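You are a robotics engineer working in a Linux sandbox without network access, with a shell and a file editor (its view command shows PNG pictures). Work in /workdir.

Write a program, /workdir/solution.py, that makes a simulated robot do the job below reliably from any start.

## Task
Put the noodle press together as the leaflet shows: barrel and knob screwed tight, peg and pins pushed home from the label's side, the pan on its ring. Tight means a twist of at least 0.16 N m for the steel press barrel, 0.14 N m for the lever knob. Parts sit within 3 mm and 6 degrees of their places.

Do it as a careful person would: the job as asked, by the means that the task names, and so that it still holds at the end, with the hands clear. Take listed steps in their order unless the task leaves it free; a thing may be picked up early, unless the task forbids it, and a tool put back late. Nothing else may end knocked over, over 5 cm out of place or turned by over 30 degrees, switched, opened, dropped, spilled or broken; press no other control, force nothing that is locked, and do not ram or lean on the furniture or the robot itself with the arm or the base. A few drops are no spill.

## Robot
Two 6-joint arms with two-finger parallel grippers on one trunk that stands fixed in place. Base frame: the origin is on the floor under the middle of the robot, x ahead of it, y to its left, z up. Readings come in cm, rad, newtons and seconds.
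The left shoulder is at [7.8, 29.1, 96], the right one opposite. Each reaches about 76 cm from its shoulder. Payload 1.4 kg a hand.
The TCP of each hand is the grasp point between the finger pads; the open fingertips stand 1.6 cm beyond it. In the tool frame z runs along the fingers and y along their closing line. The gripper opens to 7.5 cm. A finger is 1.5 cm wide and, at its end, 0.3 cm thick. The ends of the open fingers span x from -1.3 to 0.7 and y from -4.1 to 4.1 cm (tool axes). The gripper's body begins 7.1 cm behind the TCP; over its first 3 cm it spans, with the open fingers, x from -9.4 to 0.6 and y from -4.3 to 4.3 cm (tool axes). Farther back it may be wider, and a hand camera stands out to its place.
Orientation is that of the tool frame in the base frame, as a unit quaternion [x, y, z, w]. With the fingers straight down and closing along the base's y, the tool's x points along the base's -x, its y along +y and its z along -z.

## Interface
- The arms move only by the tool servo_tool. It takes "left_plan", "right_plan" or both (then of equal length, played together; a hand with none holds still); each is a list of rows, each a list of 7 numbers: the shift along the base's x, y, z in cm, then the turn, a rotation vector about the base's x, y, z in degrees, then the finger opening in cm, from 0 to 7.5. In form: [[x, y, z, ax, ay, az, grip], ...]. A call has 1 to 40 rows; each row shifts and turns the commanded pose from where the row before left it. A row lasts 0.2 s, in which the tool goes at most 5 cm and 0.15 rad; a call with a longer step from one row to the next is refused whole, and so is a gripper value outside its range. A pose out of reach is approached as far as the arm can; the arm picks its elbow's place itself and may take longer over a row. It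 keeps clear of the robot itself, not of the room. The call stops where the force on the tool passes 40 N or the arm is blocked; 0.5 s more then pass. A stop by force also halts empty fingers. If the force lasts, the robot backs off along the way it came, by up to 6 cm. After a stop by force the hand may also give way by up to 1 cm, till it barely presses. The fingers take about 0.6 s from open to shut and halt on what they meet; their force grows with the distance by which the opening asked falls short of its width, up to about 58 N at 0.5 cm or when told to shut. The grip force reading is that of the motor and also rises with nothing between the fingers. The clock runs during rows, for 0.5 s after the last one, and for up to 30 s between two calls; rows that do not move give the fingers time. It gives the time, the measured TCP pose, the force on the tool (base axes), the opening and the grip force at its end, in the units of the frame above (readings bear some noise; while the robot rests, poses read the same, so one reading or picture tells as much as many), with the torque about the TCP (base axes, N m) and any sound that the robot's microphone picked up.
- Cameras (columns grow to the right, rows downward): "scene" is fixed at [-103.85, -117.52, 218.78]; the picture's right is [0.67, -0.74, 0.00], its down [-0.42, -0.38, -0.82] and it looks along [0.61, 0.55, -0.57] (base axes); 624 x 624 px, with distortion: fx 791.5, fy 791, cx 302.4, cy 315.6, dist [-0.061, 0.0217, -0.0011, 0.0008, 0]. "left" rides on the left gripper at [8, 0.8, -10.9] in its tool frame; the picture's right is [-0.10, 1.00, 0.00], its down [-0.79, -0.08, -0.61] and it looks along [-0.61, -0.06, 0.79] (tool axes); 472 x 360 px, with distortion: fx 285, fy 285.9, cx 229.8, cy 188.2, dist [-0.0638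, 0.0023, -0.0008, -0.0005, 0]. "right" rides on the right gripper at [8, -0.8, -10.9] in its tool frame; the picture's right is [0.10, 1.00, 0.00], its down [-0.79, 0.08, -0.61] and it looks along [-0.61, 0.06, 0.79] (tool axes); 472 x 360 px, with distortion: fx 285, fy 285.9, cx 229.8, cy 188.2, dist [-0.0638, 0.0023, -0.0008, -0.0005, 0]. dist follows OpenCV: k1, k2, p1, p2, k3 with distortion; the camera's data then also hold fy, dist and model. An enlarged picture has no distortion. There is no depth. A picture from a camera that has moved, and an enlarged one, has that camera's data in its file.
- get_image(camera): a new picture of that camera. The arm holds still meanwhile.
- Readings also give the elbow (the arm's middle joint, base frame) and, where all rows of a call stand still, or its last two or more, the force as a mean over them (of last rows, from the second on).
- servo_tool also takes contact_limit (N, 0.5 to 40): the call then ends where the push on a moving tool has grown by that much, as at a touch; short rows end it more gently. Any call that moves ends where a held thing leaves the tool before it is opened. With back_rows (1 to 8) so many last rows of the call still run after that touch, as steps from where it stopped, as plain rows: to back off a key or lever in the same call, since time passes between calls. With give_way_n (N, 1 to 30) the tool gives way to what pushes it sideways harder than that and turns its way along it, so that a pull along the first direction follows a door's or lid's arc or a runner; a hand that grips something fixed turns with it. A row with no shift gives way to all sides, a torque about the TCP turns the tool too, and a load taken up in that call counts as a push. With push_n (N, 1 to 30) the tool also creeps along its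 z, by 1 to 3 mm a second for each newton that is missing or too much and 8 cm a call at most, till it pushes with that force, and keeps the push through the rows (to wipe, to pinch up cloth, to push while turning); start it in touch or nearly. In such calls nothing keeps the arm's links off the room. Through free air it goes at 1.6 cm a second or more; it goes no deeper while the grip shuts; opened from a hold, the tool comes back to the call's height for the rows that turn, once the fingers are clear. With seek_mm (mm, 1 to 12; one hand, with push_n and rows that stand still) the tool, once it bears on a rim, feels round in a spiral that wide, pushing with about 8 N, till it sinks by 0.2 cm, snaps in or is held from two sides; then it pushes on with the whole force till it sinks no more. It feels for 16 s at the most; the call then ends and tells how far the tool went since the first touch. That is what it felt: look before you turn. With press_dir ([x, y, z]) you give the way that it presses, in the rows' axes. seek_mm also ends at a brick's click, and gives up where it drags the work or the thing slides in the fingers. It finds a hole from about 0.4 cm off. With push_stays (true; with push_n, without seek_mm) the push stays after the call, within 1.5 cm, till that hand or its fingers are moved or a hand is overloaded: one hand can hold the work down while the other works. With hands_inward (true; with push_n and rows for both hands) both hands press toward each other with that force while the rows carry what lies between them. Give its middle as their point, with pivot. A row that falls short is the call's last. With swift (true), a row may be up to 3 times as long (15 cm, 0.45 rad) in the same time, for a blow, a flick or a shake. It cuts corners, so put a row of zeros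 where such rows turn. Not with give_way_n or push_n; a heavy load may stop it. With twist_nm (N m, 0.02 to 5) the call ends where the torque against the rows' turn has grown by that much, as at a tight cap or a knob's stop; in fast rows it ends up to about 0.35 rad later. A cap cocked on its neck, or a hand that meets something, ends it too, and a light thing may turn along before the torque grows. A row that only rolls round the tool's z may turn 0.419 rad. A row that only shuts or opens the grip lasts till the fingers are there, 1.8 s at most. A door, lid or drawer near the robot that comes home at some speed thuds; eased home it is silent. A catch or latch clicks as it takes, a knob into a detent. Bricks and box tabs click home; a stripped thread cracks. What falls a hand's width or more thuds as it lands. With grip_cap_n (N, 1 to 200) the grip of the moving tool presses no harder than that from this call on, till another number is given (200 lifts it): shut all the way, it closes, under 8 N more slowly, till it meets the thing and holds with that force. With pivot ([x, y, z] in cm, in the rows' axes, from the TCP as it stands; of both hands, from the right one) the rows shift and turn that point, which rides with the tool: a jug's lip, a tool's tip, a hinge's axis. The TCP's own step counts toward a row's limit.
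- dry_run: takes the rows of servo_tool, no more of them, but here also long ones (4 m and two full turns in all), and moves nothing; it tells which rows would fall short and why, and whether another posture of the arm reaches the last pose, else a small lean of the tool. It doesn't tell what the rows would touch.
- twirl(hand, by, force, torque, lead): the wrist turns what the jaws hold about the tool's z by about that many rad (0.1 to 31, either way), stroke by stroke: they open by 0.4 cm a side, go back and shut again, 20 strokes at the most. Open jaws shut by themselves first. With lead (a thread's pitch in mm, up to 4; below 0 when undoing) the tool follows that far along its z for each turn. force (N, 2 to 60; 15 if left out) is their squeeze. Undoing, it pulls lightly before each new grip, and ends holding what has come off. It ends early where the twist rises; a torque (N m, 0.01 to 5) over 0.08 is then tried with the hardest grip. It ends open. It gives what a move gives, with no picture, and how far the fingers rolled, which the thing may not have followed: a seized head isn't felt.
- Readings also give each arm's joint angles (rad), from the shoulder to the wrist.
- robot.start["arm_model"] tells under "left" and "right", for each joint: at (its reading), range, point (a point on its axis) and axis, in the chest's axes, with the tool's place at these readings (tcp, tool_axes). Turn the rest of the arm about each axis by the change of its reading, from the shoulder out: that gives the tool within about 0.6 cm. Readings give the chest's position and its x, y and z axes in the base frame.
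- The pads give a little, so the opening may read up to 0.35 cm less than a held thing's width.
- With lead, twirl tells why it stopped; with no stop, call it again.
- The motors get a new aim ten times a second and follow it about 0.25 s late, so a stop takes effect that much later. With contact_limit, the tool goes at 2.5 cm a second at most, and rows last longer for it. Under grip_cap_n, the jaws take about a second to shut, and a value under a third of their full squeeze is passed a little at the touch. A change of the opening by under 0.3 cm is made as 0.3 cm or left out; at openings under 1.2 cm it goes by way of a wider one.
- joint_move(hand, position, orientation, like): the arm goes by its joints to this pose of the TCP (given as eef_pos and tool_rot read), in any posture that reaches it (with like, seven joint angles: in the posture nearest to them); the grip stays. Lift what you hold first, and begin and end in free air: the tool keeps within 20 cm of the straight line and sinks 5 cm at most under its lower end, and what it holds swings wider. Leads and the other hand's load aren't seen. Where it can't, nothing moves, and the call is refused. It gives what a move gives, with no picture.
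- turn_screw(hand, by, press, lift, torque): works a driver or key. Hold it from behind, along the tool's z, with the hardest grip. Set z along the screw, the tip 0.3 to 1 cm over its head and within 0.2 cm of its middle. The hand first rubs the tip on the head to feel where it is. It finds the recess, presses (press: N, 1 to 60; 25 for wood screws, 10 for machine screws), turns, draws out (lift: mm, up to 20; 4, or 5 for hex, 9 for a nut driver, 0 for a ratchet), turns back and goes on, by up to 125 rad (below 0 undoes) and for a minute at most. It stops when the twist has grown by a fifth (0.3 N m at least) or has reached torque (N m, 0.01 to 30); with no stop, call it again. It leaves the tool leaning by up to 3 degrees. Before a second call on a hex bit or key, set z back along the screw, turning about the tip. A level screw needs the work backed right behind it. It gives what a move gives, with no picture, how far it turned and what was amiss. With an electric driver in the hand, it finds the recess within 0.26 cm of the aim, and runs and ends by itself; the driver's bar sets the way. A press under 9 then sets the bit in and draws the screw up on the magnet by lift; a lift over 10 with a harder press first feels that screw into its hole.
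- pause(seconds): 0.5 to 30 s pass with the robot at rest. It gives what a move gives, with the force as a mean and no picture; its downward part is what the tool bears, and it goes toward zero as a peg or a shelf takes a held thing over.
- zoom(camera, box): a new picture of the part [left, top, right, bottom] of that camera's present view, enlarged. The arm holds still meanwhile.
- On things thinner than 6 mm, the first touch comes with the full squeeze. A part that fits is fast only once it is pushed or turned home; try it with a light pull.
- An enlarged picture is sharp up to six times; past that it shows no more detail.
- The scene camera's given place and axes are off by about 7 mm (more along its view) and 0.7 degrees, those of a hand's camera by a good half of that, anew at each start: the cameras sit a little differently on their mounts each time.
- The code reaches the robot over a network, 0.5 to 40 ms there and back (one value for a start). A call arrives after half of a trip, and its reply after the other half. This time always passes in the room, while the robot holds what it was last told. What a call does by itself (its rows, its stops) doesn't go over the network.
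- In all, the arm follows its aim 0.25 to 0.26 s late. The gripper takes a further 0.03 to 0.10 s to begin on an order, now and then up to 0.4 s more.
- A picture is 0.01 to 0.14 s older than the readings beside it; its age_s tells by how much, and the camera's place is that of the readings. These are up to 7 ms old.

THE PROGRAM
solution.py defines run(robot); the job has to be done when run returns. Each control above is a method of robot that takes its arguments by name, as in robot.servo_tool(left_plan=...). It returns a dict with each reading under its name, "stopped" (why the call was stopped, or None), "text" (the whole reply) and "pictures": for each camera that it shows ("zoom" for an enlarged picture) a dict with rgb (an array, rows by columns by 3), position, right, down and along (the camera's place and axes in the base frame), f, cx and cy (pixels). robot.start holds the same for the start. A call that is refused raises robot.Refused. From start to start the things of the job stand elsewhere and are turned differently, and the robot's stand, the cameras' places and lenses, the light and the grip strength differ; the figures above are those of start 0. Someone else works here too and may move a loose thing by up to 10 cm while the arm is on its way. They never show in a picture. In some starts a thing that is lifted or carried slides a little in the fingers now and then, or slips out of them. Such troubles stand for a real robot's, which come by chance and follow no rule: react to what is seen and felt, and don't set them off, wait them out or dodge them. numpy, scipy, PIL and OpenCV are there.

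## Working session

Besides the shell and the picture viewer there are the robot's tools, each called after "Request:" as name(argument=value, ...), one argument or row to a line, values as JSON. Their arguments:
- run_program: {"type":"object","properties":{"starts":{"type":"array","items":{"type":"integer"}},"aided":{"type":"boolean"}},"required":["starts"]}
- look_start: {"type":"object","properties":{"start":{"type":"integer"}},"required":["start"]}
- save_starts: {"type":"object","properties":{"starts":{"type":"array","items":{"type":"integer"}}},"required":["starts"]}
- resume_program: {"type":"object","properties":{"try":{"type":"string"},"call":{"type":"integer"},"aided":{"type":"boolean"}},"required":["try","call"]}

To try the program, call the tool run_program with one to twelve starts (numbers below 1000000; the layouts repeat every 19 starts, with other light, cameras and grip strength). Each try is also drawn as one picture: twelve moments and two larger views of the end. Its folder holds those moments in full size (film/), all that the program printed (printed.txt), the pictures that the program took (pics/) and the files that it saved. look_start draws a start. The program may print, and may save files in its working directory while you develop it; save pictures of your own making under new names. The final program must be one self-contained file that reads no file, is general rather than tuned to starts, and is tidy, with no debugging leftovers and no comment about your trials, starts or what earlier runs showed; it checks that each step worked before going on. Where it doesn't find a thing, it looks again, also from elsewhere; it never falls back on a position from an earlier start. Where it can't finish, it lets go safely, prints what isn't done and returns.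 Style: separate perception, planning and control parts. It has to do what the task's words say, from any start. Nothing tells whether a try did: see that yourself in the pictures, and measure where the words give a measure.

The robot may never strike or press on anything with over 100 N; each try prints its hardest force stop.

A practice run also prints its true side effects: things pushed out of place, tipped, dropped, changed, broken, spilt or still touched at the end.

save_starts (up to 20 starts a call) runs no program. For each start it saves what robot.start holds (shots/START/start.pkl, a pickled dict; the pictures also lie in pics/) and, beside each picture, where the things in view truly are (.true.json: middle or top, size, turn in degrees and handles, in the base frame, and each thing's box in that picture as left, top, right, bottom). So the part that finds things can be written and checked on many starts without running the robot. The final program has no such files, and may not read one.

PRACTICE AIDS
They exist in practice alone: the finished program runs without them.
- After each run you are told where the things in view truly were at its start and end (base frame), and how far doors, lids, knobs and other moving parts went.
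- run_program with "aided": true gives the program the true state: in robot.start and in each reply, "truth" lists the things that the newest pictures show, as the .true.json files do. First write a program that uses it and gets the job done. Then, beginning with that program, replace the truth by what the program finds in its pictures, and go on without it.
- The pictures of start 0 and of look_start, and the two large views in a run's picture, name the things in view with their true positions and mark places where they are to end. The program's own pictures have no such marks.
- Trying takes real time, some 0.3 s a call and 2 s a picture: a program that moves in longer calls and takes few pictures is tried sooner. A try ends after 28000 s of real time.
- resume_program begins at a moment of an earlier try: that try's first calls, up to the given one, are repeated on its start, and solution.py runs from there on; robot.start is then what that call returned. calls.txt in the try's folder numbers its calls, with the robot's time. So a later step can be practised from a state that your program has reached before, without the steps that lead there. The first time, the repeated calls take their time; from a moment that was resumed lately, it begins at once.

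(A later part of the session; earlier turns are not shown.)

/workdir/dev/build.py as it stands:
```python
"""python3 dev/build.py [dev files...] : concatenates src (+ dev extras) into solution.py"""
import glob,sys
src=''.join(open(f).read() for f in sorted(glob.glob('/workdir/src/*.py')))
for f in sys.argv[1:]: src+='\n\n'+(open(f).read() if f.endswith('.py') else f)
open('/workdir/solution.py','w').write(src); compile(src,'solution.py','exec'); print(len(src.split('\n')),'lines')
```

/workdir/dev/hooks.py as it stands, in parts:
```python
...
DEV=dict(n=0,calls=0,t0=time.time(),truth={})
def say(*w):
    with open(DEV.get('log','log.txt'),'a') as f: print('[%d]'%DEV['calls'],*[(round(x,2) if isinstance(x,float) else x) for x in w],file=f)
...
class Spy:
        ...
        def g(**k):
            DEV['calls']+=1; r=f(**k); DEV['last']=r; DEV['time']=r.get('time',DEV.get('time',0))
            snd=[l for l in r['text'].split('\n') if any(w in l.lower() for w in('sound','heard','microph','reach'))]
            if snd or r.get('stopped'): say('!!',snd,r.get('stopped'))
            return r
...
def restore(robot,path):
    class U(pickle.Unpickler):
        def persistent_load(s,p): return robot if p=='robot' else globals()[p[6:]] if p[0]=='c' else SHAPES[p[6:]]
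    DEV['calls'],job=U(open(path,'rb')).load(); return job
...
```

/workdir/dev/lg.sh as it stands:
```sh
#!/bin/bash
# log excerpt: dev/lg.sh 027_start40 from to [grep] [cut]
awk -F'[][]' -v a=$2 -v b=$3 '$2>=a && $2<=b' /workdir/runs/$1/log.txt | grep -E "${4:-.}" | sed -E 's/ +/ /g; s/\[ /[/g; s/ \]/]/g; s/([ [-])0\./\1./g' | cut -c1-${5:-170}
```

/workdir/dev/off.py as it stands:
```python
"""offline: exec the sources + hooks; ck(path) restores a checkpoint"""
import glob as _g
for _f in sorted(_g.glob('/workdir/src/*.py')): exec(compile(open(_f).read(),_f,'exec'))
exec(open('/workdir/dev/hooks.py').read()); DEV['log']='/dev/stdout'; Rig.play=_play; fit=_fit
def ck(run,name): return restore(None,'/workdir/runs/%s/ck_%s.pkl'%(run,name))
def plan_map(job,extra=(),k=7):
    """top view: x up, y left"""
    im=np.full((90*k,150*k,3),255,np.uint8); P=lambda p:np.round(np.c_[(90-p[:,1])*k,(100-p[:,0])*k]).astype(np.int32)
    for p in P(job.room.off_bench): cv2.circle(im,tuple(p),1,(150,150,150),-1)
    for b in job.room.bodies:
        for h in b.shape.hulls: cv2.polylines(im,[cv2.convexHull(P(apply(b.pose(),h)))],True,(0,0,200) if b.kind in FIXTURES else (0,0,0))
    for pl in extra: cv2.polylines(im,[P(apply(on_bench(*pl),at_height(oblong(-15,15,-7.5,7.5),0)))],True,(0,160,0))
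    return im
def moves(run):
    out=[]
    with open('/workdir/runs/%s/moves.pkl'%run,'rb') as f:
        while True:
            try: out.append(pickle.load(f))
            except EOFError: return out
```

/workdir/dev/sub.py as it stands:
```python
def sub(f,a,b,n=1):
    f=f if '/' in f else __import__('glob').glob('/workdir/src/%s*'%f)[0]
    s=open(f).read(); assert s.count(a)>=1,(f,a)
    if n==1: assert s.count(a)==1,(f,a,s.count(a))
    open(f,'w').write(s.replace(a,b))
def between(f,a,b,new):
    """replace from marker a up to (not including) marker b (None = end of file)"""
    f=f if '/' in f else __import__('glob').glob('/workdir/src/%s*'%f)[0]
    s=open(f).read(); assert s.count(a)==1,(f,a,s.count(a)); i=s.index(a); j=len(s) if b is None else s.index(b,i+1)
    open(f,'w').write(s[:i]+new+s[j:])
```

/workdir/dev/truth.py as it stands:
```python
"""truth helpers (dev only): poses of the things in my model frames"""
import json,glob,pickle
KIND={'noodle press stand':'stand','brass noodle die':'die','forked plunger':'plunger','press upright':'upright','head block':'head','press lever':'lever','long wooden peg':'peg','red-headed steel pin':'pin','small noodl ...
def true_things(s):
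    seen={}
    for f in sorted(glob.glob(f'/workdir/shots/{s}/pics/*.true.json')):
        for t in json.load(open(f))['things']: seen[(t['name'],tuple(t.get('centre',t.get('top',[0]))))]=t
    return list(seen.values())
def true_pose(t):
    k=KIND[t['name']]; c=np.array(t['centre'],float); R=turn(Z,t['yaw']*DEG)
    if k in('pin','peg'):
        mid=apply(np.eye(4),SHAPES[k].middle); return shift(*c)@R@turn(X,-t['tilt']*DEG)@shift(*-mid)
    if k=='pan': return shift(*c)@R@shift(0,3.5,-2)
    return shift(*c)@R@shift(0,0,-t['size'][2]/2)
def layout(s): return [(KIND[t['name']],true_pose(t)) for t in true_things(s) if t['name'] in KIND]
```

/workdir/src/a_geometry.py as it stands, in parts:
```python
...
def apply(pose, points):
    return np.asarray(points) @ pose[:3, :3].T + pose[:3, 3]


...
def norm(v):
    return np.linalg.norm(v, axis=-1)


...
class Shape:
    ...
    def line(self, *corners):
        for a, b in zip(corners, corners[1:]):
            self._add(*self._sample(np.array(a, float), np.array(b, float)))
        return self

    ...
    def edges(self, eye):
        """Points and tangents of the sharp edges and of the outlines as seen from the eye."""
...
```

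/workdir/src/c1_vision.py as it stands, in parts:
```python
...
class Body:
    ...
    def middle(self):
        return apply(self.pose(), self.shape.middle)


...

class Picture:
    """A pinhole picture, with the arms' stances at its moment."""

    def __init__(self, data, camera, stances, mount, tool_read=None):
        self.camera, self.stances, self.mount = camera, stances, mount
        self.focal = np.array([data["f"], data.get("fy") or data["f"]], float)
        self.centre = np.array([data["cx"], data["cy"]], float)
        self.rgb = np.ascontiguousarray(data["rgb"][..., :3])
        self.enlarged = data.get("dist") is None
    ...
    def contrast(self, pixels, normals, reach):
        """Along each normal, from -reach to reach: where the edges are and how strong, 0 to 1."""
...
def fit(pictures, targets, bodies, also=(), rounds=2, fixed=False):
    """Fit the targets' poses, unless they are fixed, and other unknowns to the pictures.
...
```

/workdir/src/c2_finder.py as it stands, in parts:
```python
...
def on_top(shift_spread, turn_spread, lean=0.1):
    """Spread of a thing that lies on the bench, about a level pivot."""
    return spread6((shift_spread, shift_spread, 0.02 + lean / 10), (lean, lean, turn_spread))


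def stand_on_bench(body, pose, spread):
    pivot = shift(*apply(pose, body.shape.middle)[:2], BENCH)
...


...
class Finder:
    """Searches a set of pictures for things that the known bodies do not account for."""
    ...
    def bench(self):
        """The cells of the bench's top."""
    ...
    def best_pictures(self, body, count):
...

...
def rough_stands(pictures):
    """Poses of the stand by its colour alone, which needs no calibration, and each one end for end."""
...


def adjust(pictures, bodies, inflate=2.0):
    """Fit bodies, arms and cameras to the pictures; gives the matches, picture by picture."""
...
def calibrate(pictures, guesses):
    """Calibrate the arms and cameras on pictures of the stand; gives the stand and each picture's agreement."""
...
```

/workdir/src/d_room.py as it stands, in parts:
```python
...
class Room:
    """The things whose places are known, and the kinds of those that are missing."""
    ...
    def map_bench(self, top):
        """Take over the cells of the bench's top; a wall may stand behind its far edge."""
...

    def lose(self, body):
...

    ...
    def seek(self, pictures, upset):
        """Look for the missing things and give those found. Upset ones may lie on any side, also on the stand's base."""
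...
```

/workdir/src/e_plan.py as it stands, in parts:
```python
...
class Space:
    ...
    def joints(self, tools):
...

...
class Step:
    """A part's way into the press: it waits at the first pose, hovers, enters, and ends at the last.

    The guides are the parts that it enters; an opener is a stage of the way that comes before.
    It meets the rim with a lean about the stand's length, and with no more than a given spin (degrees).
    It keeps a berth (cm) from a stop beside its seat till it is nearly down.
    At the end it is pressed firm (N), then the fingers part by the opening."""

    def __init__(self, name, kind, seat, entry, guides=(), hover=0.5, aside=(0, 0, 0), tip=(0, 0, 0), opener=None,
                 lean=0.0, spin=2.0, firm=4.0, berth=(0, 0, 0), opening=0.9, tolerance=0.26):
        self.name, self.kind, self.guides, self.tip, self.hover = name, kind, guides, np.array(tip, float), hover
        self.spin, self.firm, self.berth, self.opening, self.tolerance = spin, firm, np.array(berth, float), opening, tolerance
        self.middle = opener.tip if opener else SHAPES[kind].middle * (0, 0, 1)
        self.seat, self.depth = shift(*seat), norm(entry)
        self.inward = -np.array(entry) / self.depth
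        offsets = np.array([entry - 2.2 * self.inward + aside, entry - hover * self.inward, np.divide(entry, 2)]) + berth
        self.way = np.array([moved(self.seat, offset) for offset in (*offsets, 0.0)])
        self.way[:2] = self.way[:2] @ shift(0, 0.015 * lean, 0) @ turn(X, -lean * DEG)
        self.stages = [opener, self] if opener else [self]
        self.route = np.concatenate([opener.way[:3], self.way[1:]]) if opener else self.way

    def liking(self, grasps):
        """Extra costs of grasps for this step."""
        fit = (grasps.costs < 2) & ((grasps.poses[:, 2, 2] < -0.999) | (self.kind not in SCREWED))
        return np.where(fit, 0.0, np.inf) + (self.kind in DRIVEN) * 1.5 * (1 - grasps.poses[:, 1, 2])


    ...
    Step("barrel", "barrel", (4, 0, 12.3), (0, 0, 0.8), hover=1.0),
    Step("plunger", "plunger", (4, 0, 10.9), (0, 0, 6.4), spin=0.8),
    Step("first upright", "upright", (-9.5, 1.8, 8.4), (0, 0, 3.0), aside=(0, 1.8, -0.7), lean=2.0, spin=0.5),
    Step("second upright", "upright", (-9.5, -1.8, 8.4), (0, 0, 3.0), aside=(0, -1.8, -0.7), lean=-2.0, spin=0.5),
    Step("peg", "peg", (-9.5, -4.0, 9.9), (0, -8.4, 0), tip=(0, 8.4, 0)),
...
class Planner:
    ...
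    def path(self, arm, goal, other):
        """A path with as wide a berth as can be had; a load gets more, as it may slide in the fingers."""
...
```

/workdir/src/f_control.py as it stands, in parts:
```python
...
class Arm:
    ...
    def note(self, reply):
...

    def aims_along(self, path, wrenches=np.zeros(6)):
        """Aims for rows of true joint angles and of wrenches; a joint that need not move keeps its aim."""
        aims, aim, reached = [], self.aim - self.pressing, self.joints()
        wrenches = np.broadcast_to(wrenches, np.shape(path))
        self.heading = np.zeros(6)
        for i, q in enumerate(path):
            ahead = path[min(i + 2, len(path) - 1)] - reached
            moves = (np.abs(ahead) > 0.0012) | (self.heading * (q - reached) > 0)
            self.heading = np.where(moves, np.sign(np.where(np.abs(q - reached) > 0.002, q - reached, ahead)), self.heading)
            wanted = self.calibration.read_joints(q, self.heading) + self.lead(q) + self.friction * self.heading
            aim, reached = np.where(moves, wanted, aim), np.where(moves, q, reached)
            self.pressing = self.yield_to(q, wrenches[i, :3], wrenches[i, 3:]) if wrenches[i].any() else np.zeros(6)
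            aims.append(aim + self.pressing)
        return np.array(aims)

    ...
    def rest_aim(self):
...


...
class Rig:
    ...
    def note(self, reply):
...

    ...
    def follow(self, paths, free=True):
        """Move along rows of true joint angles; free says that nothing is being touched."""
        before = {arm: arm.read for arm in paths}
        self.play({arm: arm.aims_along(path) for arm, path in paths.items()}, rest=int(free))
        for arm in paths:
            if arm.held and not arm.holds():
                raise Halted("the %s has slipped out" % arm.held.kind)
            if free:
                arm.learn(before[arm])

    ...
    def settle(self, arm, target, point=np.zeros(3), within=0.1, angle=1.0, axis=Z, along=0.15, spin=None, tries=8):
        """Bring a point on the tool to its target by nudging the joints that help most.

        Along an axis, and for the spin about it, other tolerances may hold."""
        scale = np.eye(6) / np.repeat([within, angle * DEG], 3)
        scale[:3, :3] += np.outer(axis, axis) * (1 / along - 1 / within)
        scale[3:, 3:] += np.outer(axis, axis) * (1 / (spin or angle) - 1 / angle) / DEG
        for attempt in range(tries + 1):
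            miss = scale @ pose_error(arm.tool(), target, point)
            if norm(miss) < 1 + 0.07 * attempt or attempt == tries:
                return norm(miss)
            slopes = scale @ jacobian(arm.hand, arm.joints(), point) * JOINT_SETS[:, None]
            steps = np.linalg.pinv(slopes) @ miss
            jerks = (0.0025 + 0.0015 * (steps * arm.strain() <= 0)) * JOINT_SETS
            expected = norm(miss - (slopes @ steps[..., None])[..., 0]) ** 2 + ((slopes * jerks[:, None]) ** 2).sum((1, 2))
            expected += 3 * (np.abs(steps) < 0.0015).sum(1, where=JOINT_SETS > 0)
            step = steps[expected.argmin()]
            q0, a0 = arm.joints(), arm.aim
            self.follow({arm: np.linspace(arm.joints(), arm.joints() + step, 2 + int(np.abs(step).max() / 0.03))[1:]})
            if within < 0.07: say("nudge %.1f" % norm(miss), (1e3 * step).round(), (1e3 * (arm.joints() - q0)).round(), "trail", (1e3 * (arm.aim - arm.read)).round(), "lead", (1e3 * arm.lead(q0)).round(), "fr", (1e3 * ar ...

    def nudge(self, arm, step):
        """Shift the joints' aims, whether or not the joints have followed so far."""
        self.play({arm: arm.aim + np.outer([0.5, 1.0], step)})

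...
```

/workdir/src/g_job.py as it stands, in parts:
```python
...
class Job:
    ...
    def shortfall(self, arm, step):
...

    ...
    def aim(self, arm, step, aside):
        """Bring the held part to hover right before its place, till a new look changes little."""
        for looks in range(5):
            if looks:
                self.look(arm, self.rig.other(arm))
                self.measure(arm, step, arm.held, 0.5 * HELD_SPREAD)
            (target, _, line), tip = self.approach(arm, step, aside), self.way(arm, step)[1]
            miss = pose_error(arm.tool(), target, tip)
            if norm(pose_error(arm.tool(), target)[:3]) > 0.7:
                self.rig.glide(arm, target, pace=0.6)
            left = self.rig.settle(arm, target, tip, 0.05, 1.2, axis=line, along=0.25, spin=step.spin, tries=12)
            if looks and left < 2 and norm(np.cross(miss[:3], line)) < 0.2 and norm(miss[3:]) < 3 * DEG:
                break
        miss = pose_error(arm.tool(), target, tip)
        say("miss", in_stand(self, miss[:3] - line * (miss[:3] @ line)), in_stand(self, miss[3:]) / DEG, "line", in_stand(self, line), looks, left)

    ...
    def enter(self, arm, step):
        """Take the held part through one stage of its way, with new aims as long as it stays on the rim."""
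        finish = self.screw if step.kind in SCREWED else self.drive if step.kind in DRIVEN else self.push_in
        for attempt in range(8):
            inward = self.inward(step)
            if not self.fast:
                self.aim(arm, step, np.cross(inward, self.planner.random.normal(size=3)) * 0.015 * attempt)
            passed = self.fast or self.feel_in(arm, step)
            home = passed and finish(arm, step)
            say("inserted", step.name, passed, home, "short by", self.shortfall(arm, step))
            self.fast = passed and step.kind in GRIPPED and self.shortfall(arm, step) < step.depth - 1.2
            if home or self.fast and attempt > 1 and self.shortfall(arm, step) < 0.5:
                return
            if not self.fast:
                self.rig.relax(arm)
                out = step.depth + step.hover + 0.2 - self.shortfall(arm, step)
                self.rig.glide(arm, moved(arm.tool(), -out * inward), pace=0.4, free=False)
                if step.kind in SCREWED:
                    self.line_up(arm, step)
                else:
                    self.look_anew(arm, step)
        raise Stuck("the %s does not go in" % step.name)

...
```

```bash
cd /workdir && bash dev/lg.sh 037_start60 975 1020 "measure|hold|grip" 170; python3 - <<'E'
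import cv2,numpy as np,glob
fs=[f for f in sorted(glob.glob('/workdir/runs/037_start60/fit_*_pin.jpg')) if 975<int(f[-12:-8])<1021]
print(fs)
ims=[cv2.imread(f) for f in fs]; ims=[im[360:720] for im in ims if im.shape[0]>=720]
cv2.imwrite('/tmp/v.png',np.vstack(ims[:4]))
E
```

```text
[978] grip pin left 1.45 [.04 .03 -.03 -. .01 -.]
[986] measure [(0.6, 802), (0.66, 320), (0.51, 472)] stand [-.02 .07 .01 -. . -.] part [.11 -.25 .01 .02 -.13 .01] slack [-.06 .3 .15 .01 . .] guides [.05 .04 -.03]
[1000] measure [(0.61, 1552), (0.67, 696), (0.46, 981)] stand [.02 -.03 .01 -. . .] part [. -. .01 . -. -.] slack [.09 -.09 .19 -. -. -.] guides [.03 .04 -.01]
[1013] measure [(0.63, 735), (0.73, 351), (0.43, 499)] stand [-.04 -.04 .06 -. . .] part [.01 .02 -.03 . .01 -.01] slack [.1 -.09 .15 -. . -.] guides [.03 .18 .06]
[1020] hold pin .56 .33 [.09 .17 -.09 -.02 -. .01] down [-.51 .47 .72]
[1020] measure [(0.63, 764), (0.67, 518), (0.49, 474)] stand [.08 .04 .03 -. . -.] part [-.24 -.17 .52 .03 -.07 -.02] slack [-.01 -.08 .24 -. -. -.] guides [.04 .09 .01]
['/workdir/runs/037_start60/fit_0986_pin.jpg', '/workdir/runs/037_start60/fit_1000_pin.jpg', '/workdir/runs/037_start60/fit_1013_pin.jpg', '/workdir/runs/037_start60/fit_1020_pin.jpg']
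```

View /tmp/v.png

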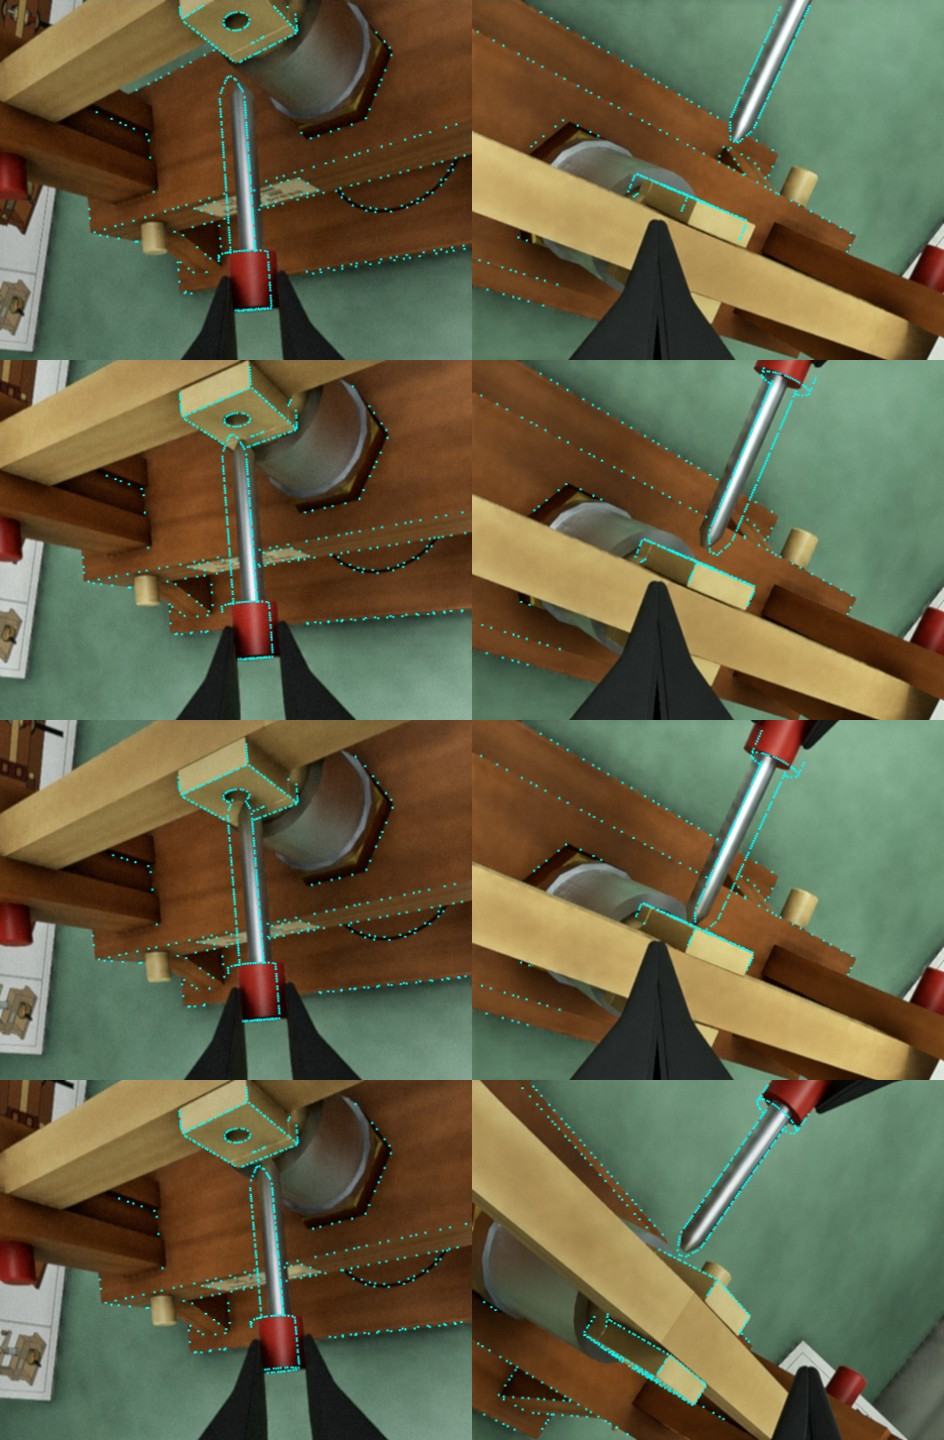

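```bash
cd /workdir; sed -n 128,161p src/c1_vision.py; sed -n 200,384p src/c1_vision.py
```

```text
        self.rgb = np.ascontiguousarray(data["rgb"][..., :3])
        self.enlarged = data.get("dist") is None
        if not self.enlarged:
            self.rgb = cv2.undistort(self.rgb, self.intrinsics(), np.array(data["dist"], float))
        self.size = np.array(self.rgb.shape[1::-1])
        self.given = camera_pose(data)
        self.stance = stances.get(camera)
        self.unknowns = [mount]
        if self.stance:
            self.given = inv(tool_read) @ self.given
            self.unknowns += self.stance.unknowns
            self.gripper = gripper_shape(self.stance.width)
        self._tones = self._paints = None

    def intrinsics(self):
        return np.array([[self.focal[0], 0, self.centre[0]], [0, self.focal[1], self.centre[1]], [0, 0, 1]])

    def pose(self):
        mounted = self.given @ twist(self.mount.value)
        return self.stance.pose() @ mounted if self.stance else mounted

    def view_of(self, body):
        return inv(self.pose()) @ body.pose(self)

    def project(self, points):
        return points[..., :2] / np.maximum(points[..., 2:], 1e-3) * self.focal + self.centre

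    def tones(self):
        """Brightness and two colour differences; colour counts more, as shadows leave it alone."""
        if self._tones is None:
            mix = np.array([[0.33, 0.34, 0.33], [1.1, -1.1, 0], [-0.35, -0.35, 0.7]], np.float32)
            self._tones = cv2.GaussianBlur(cv2.transform(self.rgb.astype(np.float32), mix), (0, 0), 0.8)
        return self._tones

        return covered == 0

    def contrast(self, pixels, normals, reach):
        """Along each normal, from -reach to reach: where the edges are and how strong, 0 to 1."""
        steps = np.arange(-reach - 2, reach + 3)
        line = pixels[:, None] + steps[:, None] * normals[:, None]
        profile = 0
        for aside in (-2, 0, 2):
            at = (line + aside * normals[:, None, ::-1] * (-1, 1)).astype(np.float32)
            profile = profile + cv2.remap(self.tones(), at, None, cv2.INTER_LINEAR, borderMode=cv2.BORDER_REPLICATE) / 3
        slope = norm(profile[:, 2:] - profile[:, :-2]) / 2
        before, here, after = slope[:, :-2], slope[:, 1:-1], slope[:, 2:]
        peak = (here > before) & (here >= after)
        places = steps[2:-2] + np.where(peak, 0.5 * (before - after) / np.minimum(before - 2 * here + after, -1e-6), 0)
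        strength = np.maximum(here / (profile[:, 2:-2, 0] + 50) - 0.008, 0) * peak
        return places, strength / (strength + 0.025)

    def blocked(self, points, bodies):
        """Which points (camera frame) the robot or the given bodies hide."""
        pose = self.pose()
        solids = [(b.shape, b.pose(self)) for b in bodies]
        if self.stance:
            solids.append((self.gripper, self.stance.pose()))
        balls = [s.balls() for hand, s in self.stances.items() if hand != self.camera]
        return hidden_from(pose[:3, 3], apply(pose, points), solids, balls)


def hidden_from(eye, points, solids, balls):
    """Which points lie behind posed shapes or behind sets of balls."""
    hidden = np.zeros(len(points), bool)
    ranges = norm(points - eye)
    rays = (points - eye) / ranges[:, None]
    for shape, pose in solids:
        middle = apply(pose, shape.middle) - eye
        near = ~hidden & (middle @ middle - (rays @ middle) ** 2 < (shape.radius + 0.2) ** 2)
        if near.any():
            back = inv(pose)
            hidden[near] = shape.hides(apply(back, eye), apply(back, points[near]), 0.06)
    for centres, radii in balls:
        ahead = rays @ (centres - eye).T
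        along = np.clip(ahead, 0, ranges[:, None])
        hidden |= (((centres - eye) ** 2).sum(1) - 2 * along * ahead + along ** 2 < (1.15 * radii + 0.1) ** 2).any(1)
    return hidden


def outline(picture, shape, view, others, most=350):
    """Evenly spread edge points of a shape that are in view: model points and image normals."""
    eye = inv(view)[:3, 3]
    points, tangents = shape.edges(eye)
    seen = apply(view, points)
    pixels = picture.project(seen)
    along = picture.project(seen + Shape.STEP * tangents @ view[:3, :3].T) - pixels
    share = norm(along) / 3 * ((seen[:, 2] > 2) & (pixels > 5).all(1) & (pixels < picture.size - 6).all(1))
    share *= min(1.0, 2 * most / max(np.minimum(share, 1).sum(), 1))
    keep = np.flatnonzero(np.arange(len(points)) * 0.6180339887 % 1 < share)
    keep = keep[~shape.hides(eye, points[keep], -0.03)]
    keep = keep[~picture.blocked(seen[keep], others)]
    return points[keep], along[keep][:, ::-1] * (1, -1) / norm(along[keep])[:, None]


def edge_gradients(picture, view, points, normals):
    """Places of points along their normals, and how a twist of the body changes them."""
    seen = apply(view, points)
    pull = normals * picture.focal / seen[:, 2:]
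    pull = np.c_[pull, -(pull * seen[:, :2]).sum(1) / seen[:, 2]] @ view[:3, :3]
    return (picture.project(seen) * normals).sum(1), np.c_[pull, np.cross(points, pull)]


def search_edges(strength, effect):
    """Cross-entropy search for the standard-normal error that lays most points on edges."""
    _, sizes, axes = np.linalg.svd(effect, full_matrices=False)
    sizes = sizes / np.sqrt(len(effect))
    axes = axes[sizes > 0.6]
    if not len(axes):
        return np.zeros(effect.shape[1])
    effect = (effect @ axes.T).astype(np.float32)
    reach, rows = strength.shape[1] // 2, np.arange(len(effect))[:, None]
    random = np.random.default_rng(0)
    tries, scale = random.normal(size=(3000, len(axes))) * 1.3, np.full(len(axes), 0.6)
    for blur in np.geomspace(max(sizes[0] / 6, 1.0), 0.8, 5):
        field = np.zeros_like(strength, np.float32)
        for k in range(-int(2.5 * blur), int(2.5 * blur) + 1):
            np.maximum(field, np.roll(strength, k, 1) * np.exp(-0.5 * (k / blur) ** 2), out=field)
        field[:, [0, -1]] = field.mean()
        places = np.clip((effect @ tries.T.astype(np.float32) + reach + 0.5).astype(int), 0, 2 * reach)
        score = field[rows, places].mean(0) - 0.004 * (tries ** 2).sum(1)
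        best = tries[np.argsort(-score)[:25]]
        scale = np.minimum(0.75 * scale, 1.5 * blur / sizes[:len(axes)])
        tries = np.vstack([best, np.repeat(best, 36, 0) + random.normal(size=(900, len(axes))) * scale])
    return best[0] @ axes


class Match:
    """The edges of one body in one picture, found within a covariance of its expected view."""

    def __init__(self, picture, body, covariance, others):
        self.picture, self.body = picture, body
        self.quality, self.count = 0.0, 0
        expected = picture.view_of(body)
        root = np.linalg.cholesky(covariance + np.diag(spread6(0.02, 0.1) ** 2))
        error = np.zeros(6)
        for stage, width in enumerate((None, 2.5, 1.2)):
            view = expected @ twist(root @ error)
            if stage < 2:
                points, normals = outline(picture, body.shape, view, others, 150 if stage == 0 else 350)
            if len(points) < 12:
                return
            places, effect = edge_gradients(picture, view, points, normals)
            effect = effect @ root
            reach = int(np.clip(3 * norm(effect).mean() + 4, 6, 110)) if stage == 0 else 7
            offsets, strength = picture.contrast(picture.project(apply(view, points)), normals, reach)
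            if stage == 0:
                error = search_edges(strength, effect)
                continue
            step, rows = np.zeros(6), np.arange(len(points))
            for tolerance in (width, 0.75 * width, 0.6 * width):
                fit = strength * np.exp(-0.5 * ((offsets - (effect @ step)[:, None]) / tolerance) ** 2)
                pick = fit.argmax(1)
                weights, found = fit[rows, pick], offsets[rows, pick]
                step = np.linalg.solve(effect.T @ (effect * weights[:, None]) + np.eye(6),
                                       effect.T @ (weights * found) - error)
            error = error + step
        self.view, self.count = expected @ twist(root @ error), len(points)
        self.points, self.normals, self.places = points, normals, places + found
        self.weights = strength[rows, pick] * (np.abs(found - effect @ step) < 2.5)
        self.quality = self.agreement(self.view)

    def agreement(self, view=None):
        """The share of the edges in view that the picture bears out, 0 to 1."""
        view = self.picture.view_of(self.body) if view is None else view
        misses = self.places - edge_gradients(self.picture, view, self.points, self.normals)[0]
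        return float((self.weights * np.exp(-0.5 * (misses / 1.3) ** 2)).mean())


class Adjustment:
    """Least squares over some unknowns, from any number of matches."""

    def __init__(self, unknowns):
        self.unknowns = list(dict.fromkeys(unknowns))
        ends = np.cumsum([len(u.value) for u in self.unknowns])
        self.starts = {u: end - len(u.value) for u, end in zip(self.unknowns, ends)}
        self.prior = np.concatenate([u.spread for u in self.unknowns]) ** -2.0
        self.covariance = np.diag(1 / self.prior)

    def effect(self, picture, body):
        """The body's view, the columns that bear on it, and their effect as twists of the body."""
        view = picture.view_of(body)
        back, columns, twists = inv(view), [], []
        involved = picture.unknowns + body.unknowns + [u for c in body.chain(picture) for u in c.unknowns]
        for unknown in dict.fromkeys(involved):
            for i in range(len(unknown.value) if unknown in self.starts else 0):
                unknown.value[i] += 1e-5
                d = (back @ picture.view_of(body)) * 1e5
                unknown.value[i] -= 1e-5
                columns.append(self.starts[unknown] + i)
                twists.append([d[0, 3], d[1, 3], d[2, 3], d[2, 1], d[0, 2], d[1, 0]])
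        return view, np.array(columns, int), np.array(twists).reshape(-1, 6).T

    def match(self, picture, body, bodies, inflate=1.0):
        _, columns, effect = self.effect(picture, body)
        covariance = effect @ self.covariance[np.ix_(columns, columns)] @ effect.T
        return Match(picture, body, covariance * inflate ** 2, [b for b in bodies if b is not body])

    def solve(self, matches, tolerances=(20, 6, 2.5, 1.2, 1.0), rounds=2):
        for _ in range(rounds):
            terms = []
            for m in matches:
                view, columns, effect = self.effect(m.picture, m.body)
                places, gradients = edge_gradients(m.picture, view, m.points, m.normals)
                terms.append((columns, gradients @ effect, m.places - places, m.weights * min(1.0, 100 / m.count)))
            values = np.concatenate([u.value for u in self.unknowns])
            step = np.zeros(len(values))
            for tolerance in tolerances:
                information, pull = np.diag(self.prior), -self.prior * values
                for columns, gradients, misses, weights in terms:
                    weights = weights / (1 + ((misses - gradients @ step[columns]) / tolerance) ** 2) ** 1.5
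                    information[np.ix_(columns, columns)] += gradients.T @ (gradients * weights[:, None])
                    pull[columns] += gradients.T @ (weights * misses)
                step = np.linalg.solve(information, pull)
            for unknown, start in self.starts.items():
                unknown.value += step[start:start + len(unknown.value)]
            tolerances = tolerances[-3:]
        self.covariance = np.linalg.inv(information)
```

```bash
cd /workdir && cat dev/pics.py | head -12; ls runs/037_start60/pics | awk -F_ '$1>=330 && $1<=354' | grep png | tr '\n' ' '
```

```text
"""python3 dev/pics.py RUN call... -> /tmp/v.png"""
import sys,glob,os,cv2,numpy as np
d='/workdir/runs/'+sys.argv[1]
calls=[int(l.split()[0]) for l in open(d+'/calls.txt') if l.split()[-1] in('get_image','zoom')]
fs=sorted((f for f in glob.glob(d+'/pics/*.png') if int(os.path.basename(f).split('_')[0])>0),key=lambda f:int(os.path.basename(f).split('_')[0]))
assert len(fs)==len(calls),(len(fs),len(calls))
m=dict(zip(calls,fs)); ims=[cv2.resize(cv2.imread(m[int(c)]),(472,360)) for c in sys.argv[2:]]
n=2 if len(ims) in(2,4) else min(len(ims),3); ims+=[0*ims[0]]*(-len(ims)%n)
cv2.imwrite('/tmp/v.png',np.vstack([np.hstack(ims[i:i+n]) for i in range(0,len(ims),n)]))
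```

```bash
cd /workdir && ls runs/037_start60/pics/*.png | wc -l; head -2 runs/037_start60/calls.txt; python3 - <<'E'
import sys,glob,os,cv2,numpy as np
d='/workdir/runs/037_start60'
calls=[int(l.split()[0]) for l in open(d+'/calls.txt') if l.split()[-1] in('get_image','zoom')]
fs=sorted((f for f in glob.glob(d+'/pics/*.png') if int(os.path.basename(f).split('_')[0])>0),key=lambda f:int(os.path.basename(f).split('_')[0]))
print(len(calls),len(fs)); m=dict(zip(calls[::-1],fs[::-1]))
rows=[]
for c,(x,y) in ((985,(190,60)),(1000,(200,0)),(1020,(190,0)),(1227,(190,100)),(1228,(190,20))):
    im=cv2.imread(m[c])[y:y+220,x:x+110]; rgb=im[...,::-1].astype(np.float32)
    mix=np.array([[0.33,0.34,0.33],[1.1,-1.1,0],[-0.35,-0.35,0.7]],np.float32)
    t=cv2.GaussianBlur(cv2.transform(rgb,mix),(0,0),.8); g=np.stack(np.gradient(t,axis=(0,1)),-1)
    S=lambda v:(lambda s:s/(s+.025))(np.maximum(v-.008,0))
    a=S(np.sqrt((g**2).sum((2,3)))/(t[...,0]+50))
    b=S(np.sqrt((g[:,:,1:]**2).sum((2,3)))/(t[...,0]+50))
    rows.append(np.vstack([im]+[np.repeat((255*v).astype(np.uint8)[...,None],3,2) for v in (a,b)]))
cv2.imwrite('/tmp/v.png',cv2.resize(np.hstack(rows),None,fx=1.5,fy=1.5))
E
```

```text
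289
1 2.8 s servo_tool
2 4.2 s servo_tool
476 289
```

View /tmp/v.png

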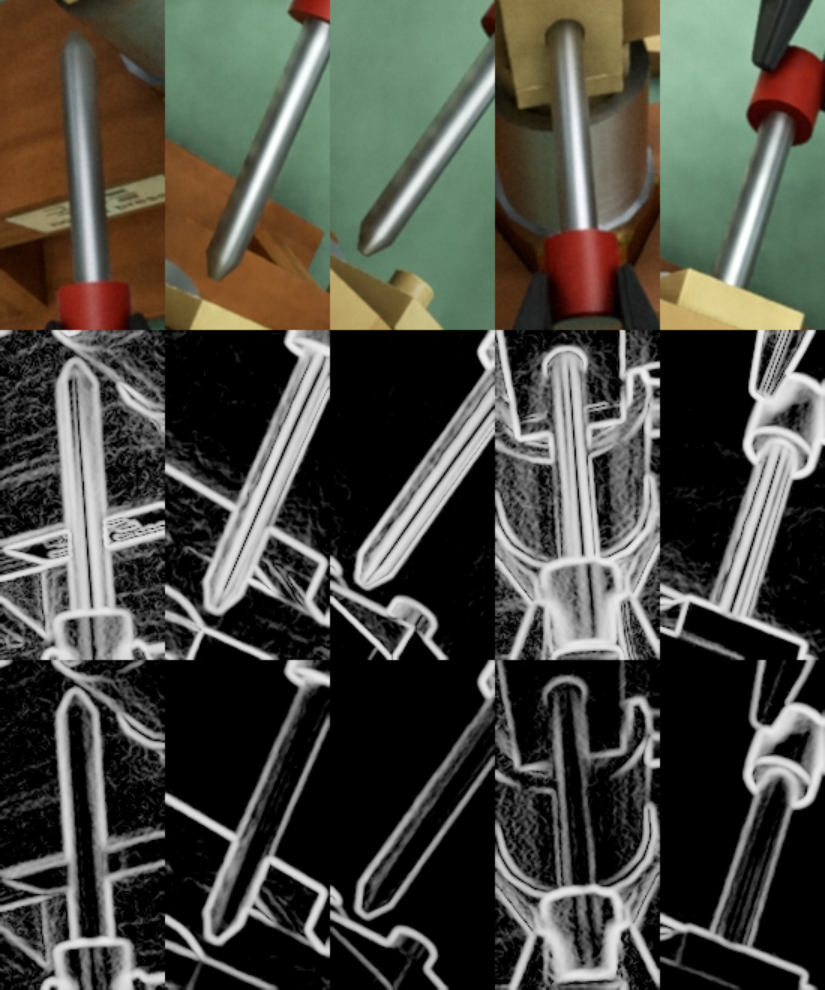

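```bash
cd /workdir && python3 - <<'E'
exec(open('/workdir/dev/sub.py').read())
sub('c1','def contrast(self, pixels, normals, reach):','def contrast(self, pixels, normals, reach, shiny):')
sub('c1','''where the edges are and how strong, 0 to 1."""''','''where the edges are and how strong, 0 to 1.

        On a shiny thing brightness hardly counts, as highlights would pass for edges."""''')
sub('c1','slope = norm(profile[:, 2:] - profile[:, :-2]) / 2','slope = norm((profile[:, 2:] - profile[:, :-2]) * np.float32(SHINY if shiny else 1)) / 2')
sub('c1','normals, reach)\n            if stage == 0','normals, reach, body.kind == "pin")\n            if stage == 0')
sub('c1','class Picture:','SHINY = (0.15, 1.7, 1.7)\n\n\nclass Picture:')
E
cat > /tmp/v1.py <<'E'
import sys
exec(open('/workdir/dev/off.py').read()); exec(open('/workdir/dev/truth.py').read())
for s in map(int,sys.argv[1:]):
    job=ck('016_start%d'%s,'survey'); P=job.pictures
    for p in P: p.enlarged=False; p._paints=None
    L=layout(s%19)
    stand,ag=calibrate(P[18:],rough_stands(P[18:]))
    room=Room(); room.stand,room.bodies=stand,[stand]; P=P[18:]+P[:18]; adjust(P,[stand]); room.map_bench(Finder(P,[stand]).bench()); room.seek(P,False); adjust(P,room.bodies)
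    A=[];B=[];pins=[]
    for b in room.bodies:
        c=[apply(T,b.shape.middle) for k,T in L if k==b.kind]
        if c and b.kind not in('pan','pin','peg'):
            t=min(c,key=lambda t:norm(t-b.middle()))
            if norm(t-b.middle())<2.5: A.append(b.middle()[:2]);B.append(t[:2])
    A,B=np.array(A),np.array(B); M=np.linalg.lstsq(np.c_[A,np.ones(len(A))],B,rcond=None)[0]
    pan=next(b for b in room.bodies if b.kind=='pan'); T=next(T for k,T in L if k=='pan')
    e=T[:2,:2].T@(np.r_[pan.pose()[:2,3],1]@M-T[:2,3])
    out=[]
    for b in room.bodies:
        if b.kind=='pin':
            pose=b.pose()
            for SHINY in ((1,1,1),(0.15,1.7,1.7)):
                qs=[];ds=[]
                for p in Finder(P,[]).best_pictures(b,3):
                    stand_on_bench(b,pose,on_top(.6,4,.5)); qs.append(fit([p],[b],room.bodies)[b][0]); ds.append(norm(apply(b.pose(),(0,5.6,0))-apply(pose,(0,5.6,0))))
                out.append('q%.2f d%.2f'%(min(qs),max(ds)))
    print(s,room.missing,'res %.2f'%norm(np.c_[A,np.ones(len(A))]@M-B).max(),'pan',e.round(2),'pins',out,flush=True)
E
grep -n "pan" dev/truth.py; (timeout 560 python3 /tmp/v1.py 19 21 22 23 24 > /tmp/u1.txt 2>&1 &  timeout 560 python3 /tmp/v1.py 25 26 27 28 29 30 > /tmp/u2.txt 2>&1; wait; cat /tmp/u1.txt /tmp/u2.txt | cut -c1-200)
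```

```text
3:KIND={'noodle press stand':'stand','brass noodle die':'die','forked plunger':'plunger','press upright':'upright','head block':'head','press lever':'lever','long wooden peg':'peg','red-headed steel pin':'pin','small noodle pan':'pan','steel press barrel':'barrel','lever knob':'knob','pin rest':'rest','slotted block':'block'}
13:    if k=='pan': return shift(*c)@R@shift(0,3.5,-2)
19 [] res 0.09 pan [-0.01  0.21] pins ['q0.61 d0.30', 'q0.61 d0.20', 'q0.00 d0.71', 'q0.00 d0.06']
21 [] res 0.07 pan [-0.09  0.31] pins ['q0.75 d0.17', 'q0.76 d0.14', 'q0.58 d0.51', 'q0.51 d0.12']
22 [] res 0.05 pan [0.07 0.22] pins ['q0.61 d0.38', 'q0.61 d0.08', 'q0.57 d0.14', 'q0.55 d0.13']
23 ['knob'] res 0.05 pan [-0.1   0.28] pins ['q0.59 d0.37', 'q0.59 d0.12', 'q0.65 d0.50', 'q0.59 d0.20']
24 [] res 0.05 pan [0.09 0.22] pins ['q0.67 d0.19', 'q0.68 d0.11', 'q0.58 d0.20', 'q0.63 d0.10']
25 [] res 0.09 pan [0.01 0.25] pins ['q0.64 d0.59', 'q0.54 d0.09', 'q0.65 d0.65', 'q0.47 d0.67']
26 [] res 0.06 pan [0.01 0.33] pins ['q0.65 d0.34', 'q0.48 d0.37', 'q0.61 d0.38', 'q0.66 d0.11']
27 [] res 0.06 pan [-0.12  0.24] pins ['q0.69 d0.30', 'q0.67 d0.11', 'q0.61 d0.32', 'q0.63 d0.09']
28 ['upright'] res 0.05 pan [-0.09  0.24] pins ['q0.71 d0.39', 'q0.62 d0.67', 'q0.67 d0.46', 'q0.52 d0.20']
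29 [] res 0.04 pan [0.08 0.23] pins ['q0.70 d0.26', 'q0.63 d0.10', 'q0.58 d0.21', 'q0.59 d0.17']
30 [] res 0.05 pan [0.05 0.25] pins ['q0.66 d0.32', 'q0.55 d0.27', 'q0.69 d0.17', 'q0.62 d0.07']
```

```bash
cd /workdir && python3 - <<'E'
exec(open('/workdir/dev/sub.py').read())
sub('c1','SHINY = (0.15, 1.7, 1.7)','SHINY = (0.2, 2.0, 2.0)')
sub('f_','''    def aims_along(self, path, wrenches=np.zeros(6)):
        """Aims for rows of true joint angles and of wrenches; a joint that need not move keeps its aim."""
        aims, aim, reached = [], self.aim - self.pressing, self.joints()
''','''    def aims_along(self, path, wrenches=np.zeros(6), ease=False):
        """Aims for rows of true joint angles and of wrenches.

        A joint that need not move keeps its aim, or is eased so that it does not break loose by itself."""
        aims, aim, reached = [], self.aim - self.pressing, self.joints()
        if ease:
            aim = np.clip(aim, self.rest_aim() - 0.55 * self.friction, self.rest_aim() + 0.55 * self.friction)
''')
sub('f_','arm.aims_along(path) for arm, path in paths.items()','arm.aims_along(path, ease=free) for arm, path in paths.items()')
sub('g_','''            left = self.rig.settle(arm, target, tip, 0.05, 1.2, axis=line, along=0.25, spin=step.spin, tries=12)
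''','''            self.rig.settle(arm, target, tip, 0.3, 1.3, axis=line, along=0.5, spin=step.spin, tries=3)
            left = self.rig.settle(arm, target, tip, step.aim, 2.0, axis=line, along=0.3, spin=step.spin, tries=12)
''')
sub('g_','self.fast and attempt > 1 and self.shortfall(arm, step) < 0.5:','self.fast and attempt > 1 and self.shortfall(arm, step) < 1.2:')
sub('e_','''lean=0.0, spin=2.0, firm=4.0, berth=(0, 0, 0), opening=0.9, tolerance=0.26):''','''lean=0.0, aim=0.08, spin=2.5, firm=4.0, berth=(0, 0, 0), opening=0.9, tolerance=0.26):''')
sub('e_','''        self.spin, self.firm, self.berth, self.opening, self.tolerance = spin, firm, np.array(berth, float), opening, tolerance
''','''        self.aim, self.spin, self.berth = aim, spin, np.array(berth, float)
        self.firm, self.opening, self.tolerance = firm, opening, tolerance
''')
sub('e_','and with no more than a given spin (degrees).',"within aim (cm) and spin (degrees) of its line.")
sub('e_','lean=2.0, spin=0.5','lean=2.0, aim=0.05, spin=0.5')
sub('e_','lean=-2.0, spin=0.5','lean=-2.0, aim=0.05, spin=0.5')
sub('e_','(0, 0, 6.4), spin=0.8','(0, 0, 6.4), aim=0.06, spin=0.8')
sub('f_','''            q0, a0 = arm.joints(), arm.aim
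''','')
between('f_','            if within < 0.07: say(','\n\n    def nudge','@@')
sub('f_','\n@@','')
E
sed -i 's/shift(0,3.5,-2)/shift(0,3.72,-2)/' dev/truth.py
cat > dev/exp6.py <<'E'
exec(open('/workdir/dev/exp1.py').read())
_run=run
def auto_restore(robot):
    job=restore(robot,'/workdir/runs/035_start63/ck_peg.pkl'); DEV['last']=robot.start; DEV['calls']=676
    job.rig.note(robot.start)
    for a in job.arms.values(): a.aim=a.read.copy(); a.doubt=2.0; a.grip=a.width
    job.room.lose(next(b for b in job.room.bodies if b.kind=='lever'))
    return job
E
python3 dev/build.py dev/hooks.py dev/exp6.py; bash dev/lg.sh 035_start63 660 680 "grip|TROUBLE|search" 100
```

```text
3088 lines
[660] search ['lever'] 3
[676] TROUBLE no way to take the lever
[677] TROUBLE no way to take the lever
[678] TROUBLE no way to take the lever
[679] TROUBLE no way to take the lever
[680] TROUBLE no way to take the lever
```

Request:
resume_program(
  try="035_start63",
  call=676,
)

```text
start 63: the program ran to its end; ended at 2384 s after 887 calls; force stops 0; side effects: none; picture: runs/038_start63/film.png
truly, at the start (base frame, cm): noodle press stand middle [52.0, 23.8, 83.9], turned -94.0 degrees; brass noodle die middle [28.7, 19.8, 75.2], turned 119.0 degrees; forked plunger middle [36.1, 65.8, 79.0], turned -17.0 degrees; press upright middle [29.2, -4.5, 82.5], turned 93.0 degrees; press upright middle [49.9, -11.5, 82.5], turned -154.0 degrees; head block middle [74.6, -9.6, 74.9], turned -159.0 degrees; press lever middle [37.8, 44.0, 75.3], turned 91.0 degrees; long wooden peg middle [32.8, -21.0, 74.6], turned 119.0 degrees; red-headed steel pin middle [36.2, 21.8, 74.6], turned 150.0 degrees; red-headed steel pin middle [52.3, -20.3, 74.6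], turned -78.0 degrees; small noodle pan middle [64.8, 61.7, 76.0], turned -74.0 degrees; steel press barrel middle [31.5, 57.5, 76.5], turned -113.0 degrees; lever knob middle [36.6, -28.8, 75.7], turned 76.0 degrees; pin rest middle [34.5, -5.0, 75.0], turned -90.0 degrees; slotted block middle [52.0, -2.0, 75.3], turned -90.0 degrees
truly, at the end (base frame, cm): noodle press stand middle [42.5, 24.4, 83.9], turned -164.0 degrees; brass noodle die middle [38.6, 23.3, 85.9], turned 136.0 degrees; forked plunger middle [38.7, 23.4, 90.0], turned 15.0 degrees; press upright middle [52.1, 25.4, 91.0], turned -164.0 degrees; press upright middle [51.1, 28.8, 91.0], turned -163.0 degrees; head block middle [51.6, 27.1, 98.4], turned -164.0 degrees; press lever middle [39.3, 23.6, 93.8], turned -164.0 degrees; long wooden peg middle [51.4, 27.8, 84.0], turned -164.0 degrees; red-headed steel pin middle [51.4, 27.8, 93.8], turned -163.0 degrees; red-headed steel pin middle [38.7, 23.3, 93.8], turned -165.0 degrees; small noodle pan middle [37.5, 26.9, 77.6], turned -163.0 degrees; steel press barrel middle [38.6, 23.3, 89.0], turned 20.0 degrees; lever knob middle [27.3, 20.2, 95.8], turned 138.0 degrees
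END 1563 12
```

```bash
cd /workdir && bash dev/lg.sh 038_start63 0 2000 "search|found|handover|lever|inserted|miss|TROUBLE|centred|snug|inspect p|hold pin|refind pin" 130 | head -90
```

```text
[676] search ['lever'] 3
[695] found [('barrel', array([37.82, 23.2 , -2.86]), np.float64(1.0)), ('lever', array([40.75, 52.57, 2.24]), np.float64(0.01))]
[695] handover lever left [47.64 -15.16 90.43] [array([. , -1. , . , 1.5 , .89, 1.3]), array([. , . , -1. , -3.3, . , 2.])]
[697] refind lever .82 203 [.38 -.5 -.06 .]
[701] grip lever left 2.55 [-.13 .03 .03 -. .01 .]
[705] SLID lever .74 .97 [-.1 .05 .45 -. -.03 .] down [.68 .73 .01]
[708] hold lever .72 .32 [-.27 .01 -.07 . .01 -.] down [.68 .73 .01]
[712] grip lever right 1.74 [. -.04 .03 -.01 -. .]
[719] hold lever .81 .08 [-.03 .01 -.04 -.01 . -.] down [-. .01 1.]
[725] refind lever .84 276 [-.15 -.08 .07 -.01]
[725] fetch lever left 1.52 [-.34 . -.94]
[729] refind lever .84 249 [.17 -.1 .1 .]
[734] grip lever left 1.74 [-. -.02 -.03 . . -.]
[735] line up lever .61
[742] hold lever .67 .27 [-.06 .01 .1 .01 .02 -.] down [.34 . .94]
[750] miss [-.04 .05 .01] [1.01 .02 -.62] line [-.08 .04 -1.] 1 1.11
[754] inserted lever's end True True short by -.32
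[765] miss [-.04 .06 -.] [-.05 -1.15 .08] line [.01 -. -1.] 1 1.08
[772] snug [-.17 -.09 -.05]
[772] inserted lever True True short by -.05
[779] inspect lever .77 [-.02 -. .04] [.33 .04 -.11]
[779] CHECKPOINT lever real 1084 s
[782] refind pin .75 46 [.12 .51 -.08 .01]
[822] miss [-.03 .01 -.01] [-.17 .12 .18] line [.29 .96 -.] 3 .47
[833] inserted pivot pin False False short by 5.26
[854] miss [.06 -.02 .01] [.56 .14 -.22] line [.29 .96 -.] 2 .97
[864] inserted pivot pin False False short by 5.53
[871] hold pin .54 .55 [-.01 . .02 -.05 -.05 -.03] down [.45 -.86 .23]
[883] miss [-.02 .01 .06] [-.67 -.6 .97] line [.29 .96 .] 1 1.01
[893] inserted pivot pin False False short by 5.52
[902] TROUBLE the pin has shifted in the fingers
[911] hold pin .68 .14 [.03 .02 -.02 -.01 .01 -.01] down [.66 -.49 .56]
[920] miss [-.02 .01 -.01] [-.65 .05 .16] line [.29 .96 -.] 1 .51
[930] inserted pivot pin False False short by 5.61
[945] miss [. -. .02] [.18 -.6 .25] line [.29 .96 -.] 1 .41
[955] inserted pivot pin False False short by 5.52
[962] hold pin .55 .21 [-.04 .02 .09 .01 .02 .01] down [.71 -.5 .49]
[968] miss [.04 -.01 .05] [.07 .5 .64] line [.29 .96 -.] 1 .84
[978] inserted pivot pin False False short by 5.53
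[985] hold pin .59 .63 [.02 -.01 .01 . -.09 .] down [.73 -.47 .49]
[992] miss [-.04 .01 .03] [-.14 -.83 .32] line [.3 .95 .] 1 .75
[1037] inserted pivot pin True True short by -.66
[1045] inspect pivot pin .72 [.04 .05 .] [.1 -. -.12]
[1047] refind pin .65 80 [-.1 . -.07 .04]
[1061] refind pin .65 75 [-.09 .23 -.06 -.03]
[1065] refind pin .75 51 [.57 -.38 -.03 .]
[1080] hold pin .7 .5 [.36 .05 -.34 -. -.01 .] down [.65 .02 .76]
[1092] miss [-.04 .02 .04] [-.65 -.31 .38] line [.44 .9 -.01] 1 .88
[1135] inserted fork pin True True short by .11
[1175] TROUBLE the head is not where it was
[1176] search ['head'] 3
[1203] found [('lever', array([38.47, 23.36, -2.85]), np.float64(1.0)), ('head', array([34.38, -18.91, 1.72]), np.float64(1.0))]
[1214] TROUBLE stopped in row 5 (left hand): the held thing left the tool; the commanded pose is now the measured one
[1215] search ['head'] 3
[1242] found [('lever', array([38.47, 23.36, -2.85]), np.float64(1.0)), ('head', array([34.39, -19.07, 1.73]), np.float64(1.0))]
[1286] miss [-.07 .02 .01] [.55 -.47 .35] line [-.09 .01 -1.] 1 1.14
[1294] inserted head block True True short by -.2
[1344] miss [-.04 -.02 -.] [.1 -.22 -.06] line [.01 -.01 -1.] 1 .73
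[1464] centred [-.02 -.02 .15] [.09 -.17 .08]
[1464] inserted knob True True short by .16
[1476] TROUBLE the knob is off its seat
[1509] centred [-.14 .03 .38] [-.1 -.14 .7]
[1509] inserted knob True True short by .38
[1557] inspect pan .61 [-.05 -.15 .05] [.28 -.07 -.23]
```

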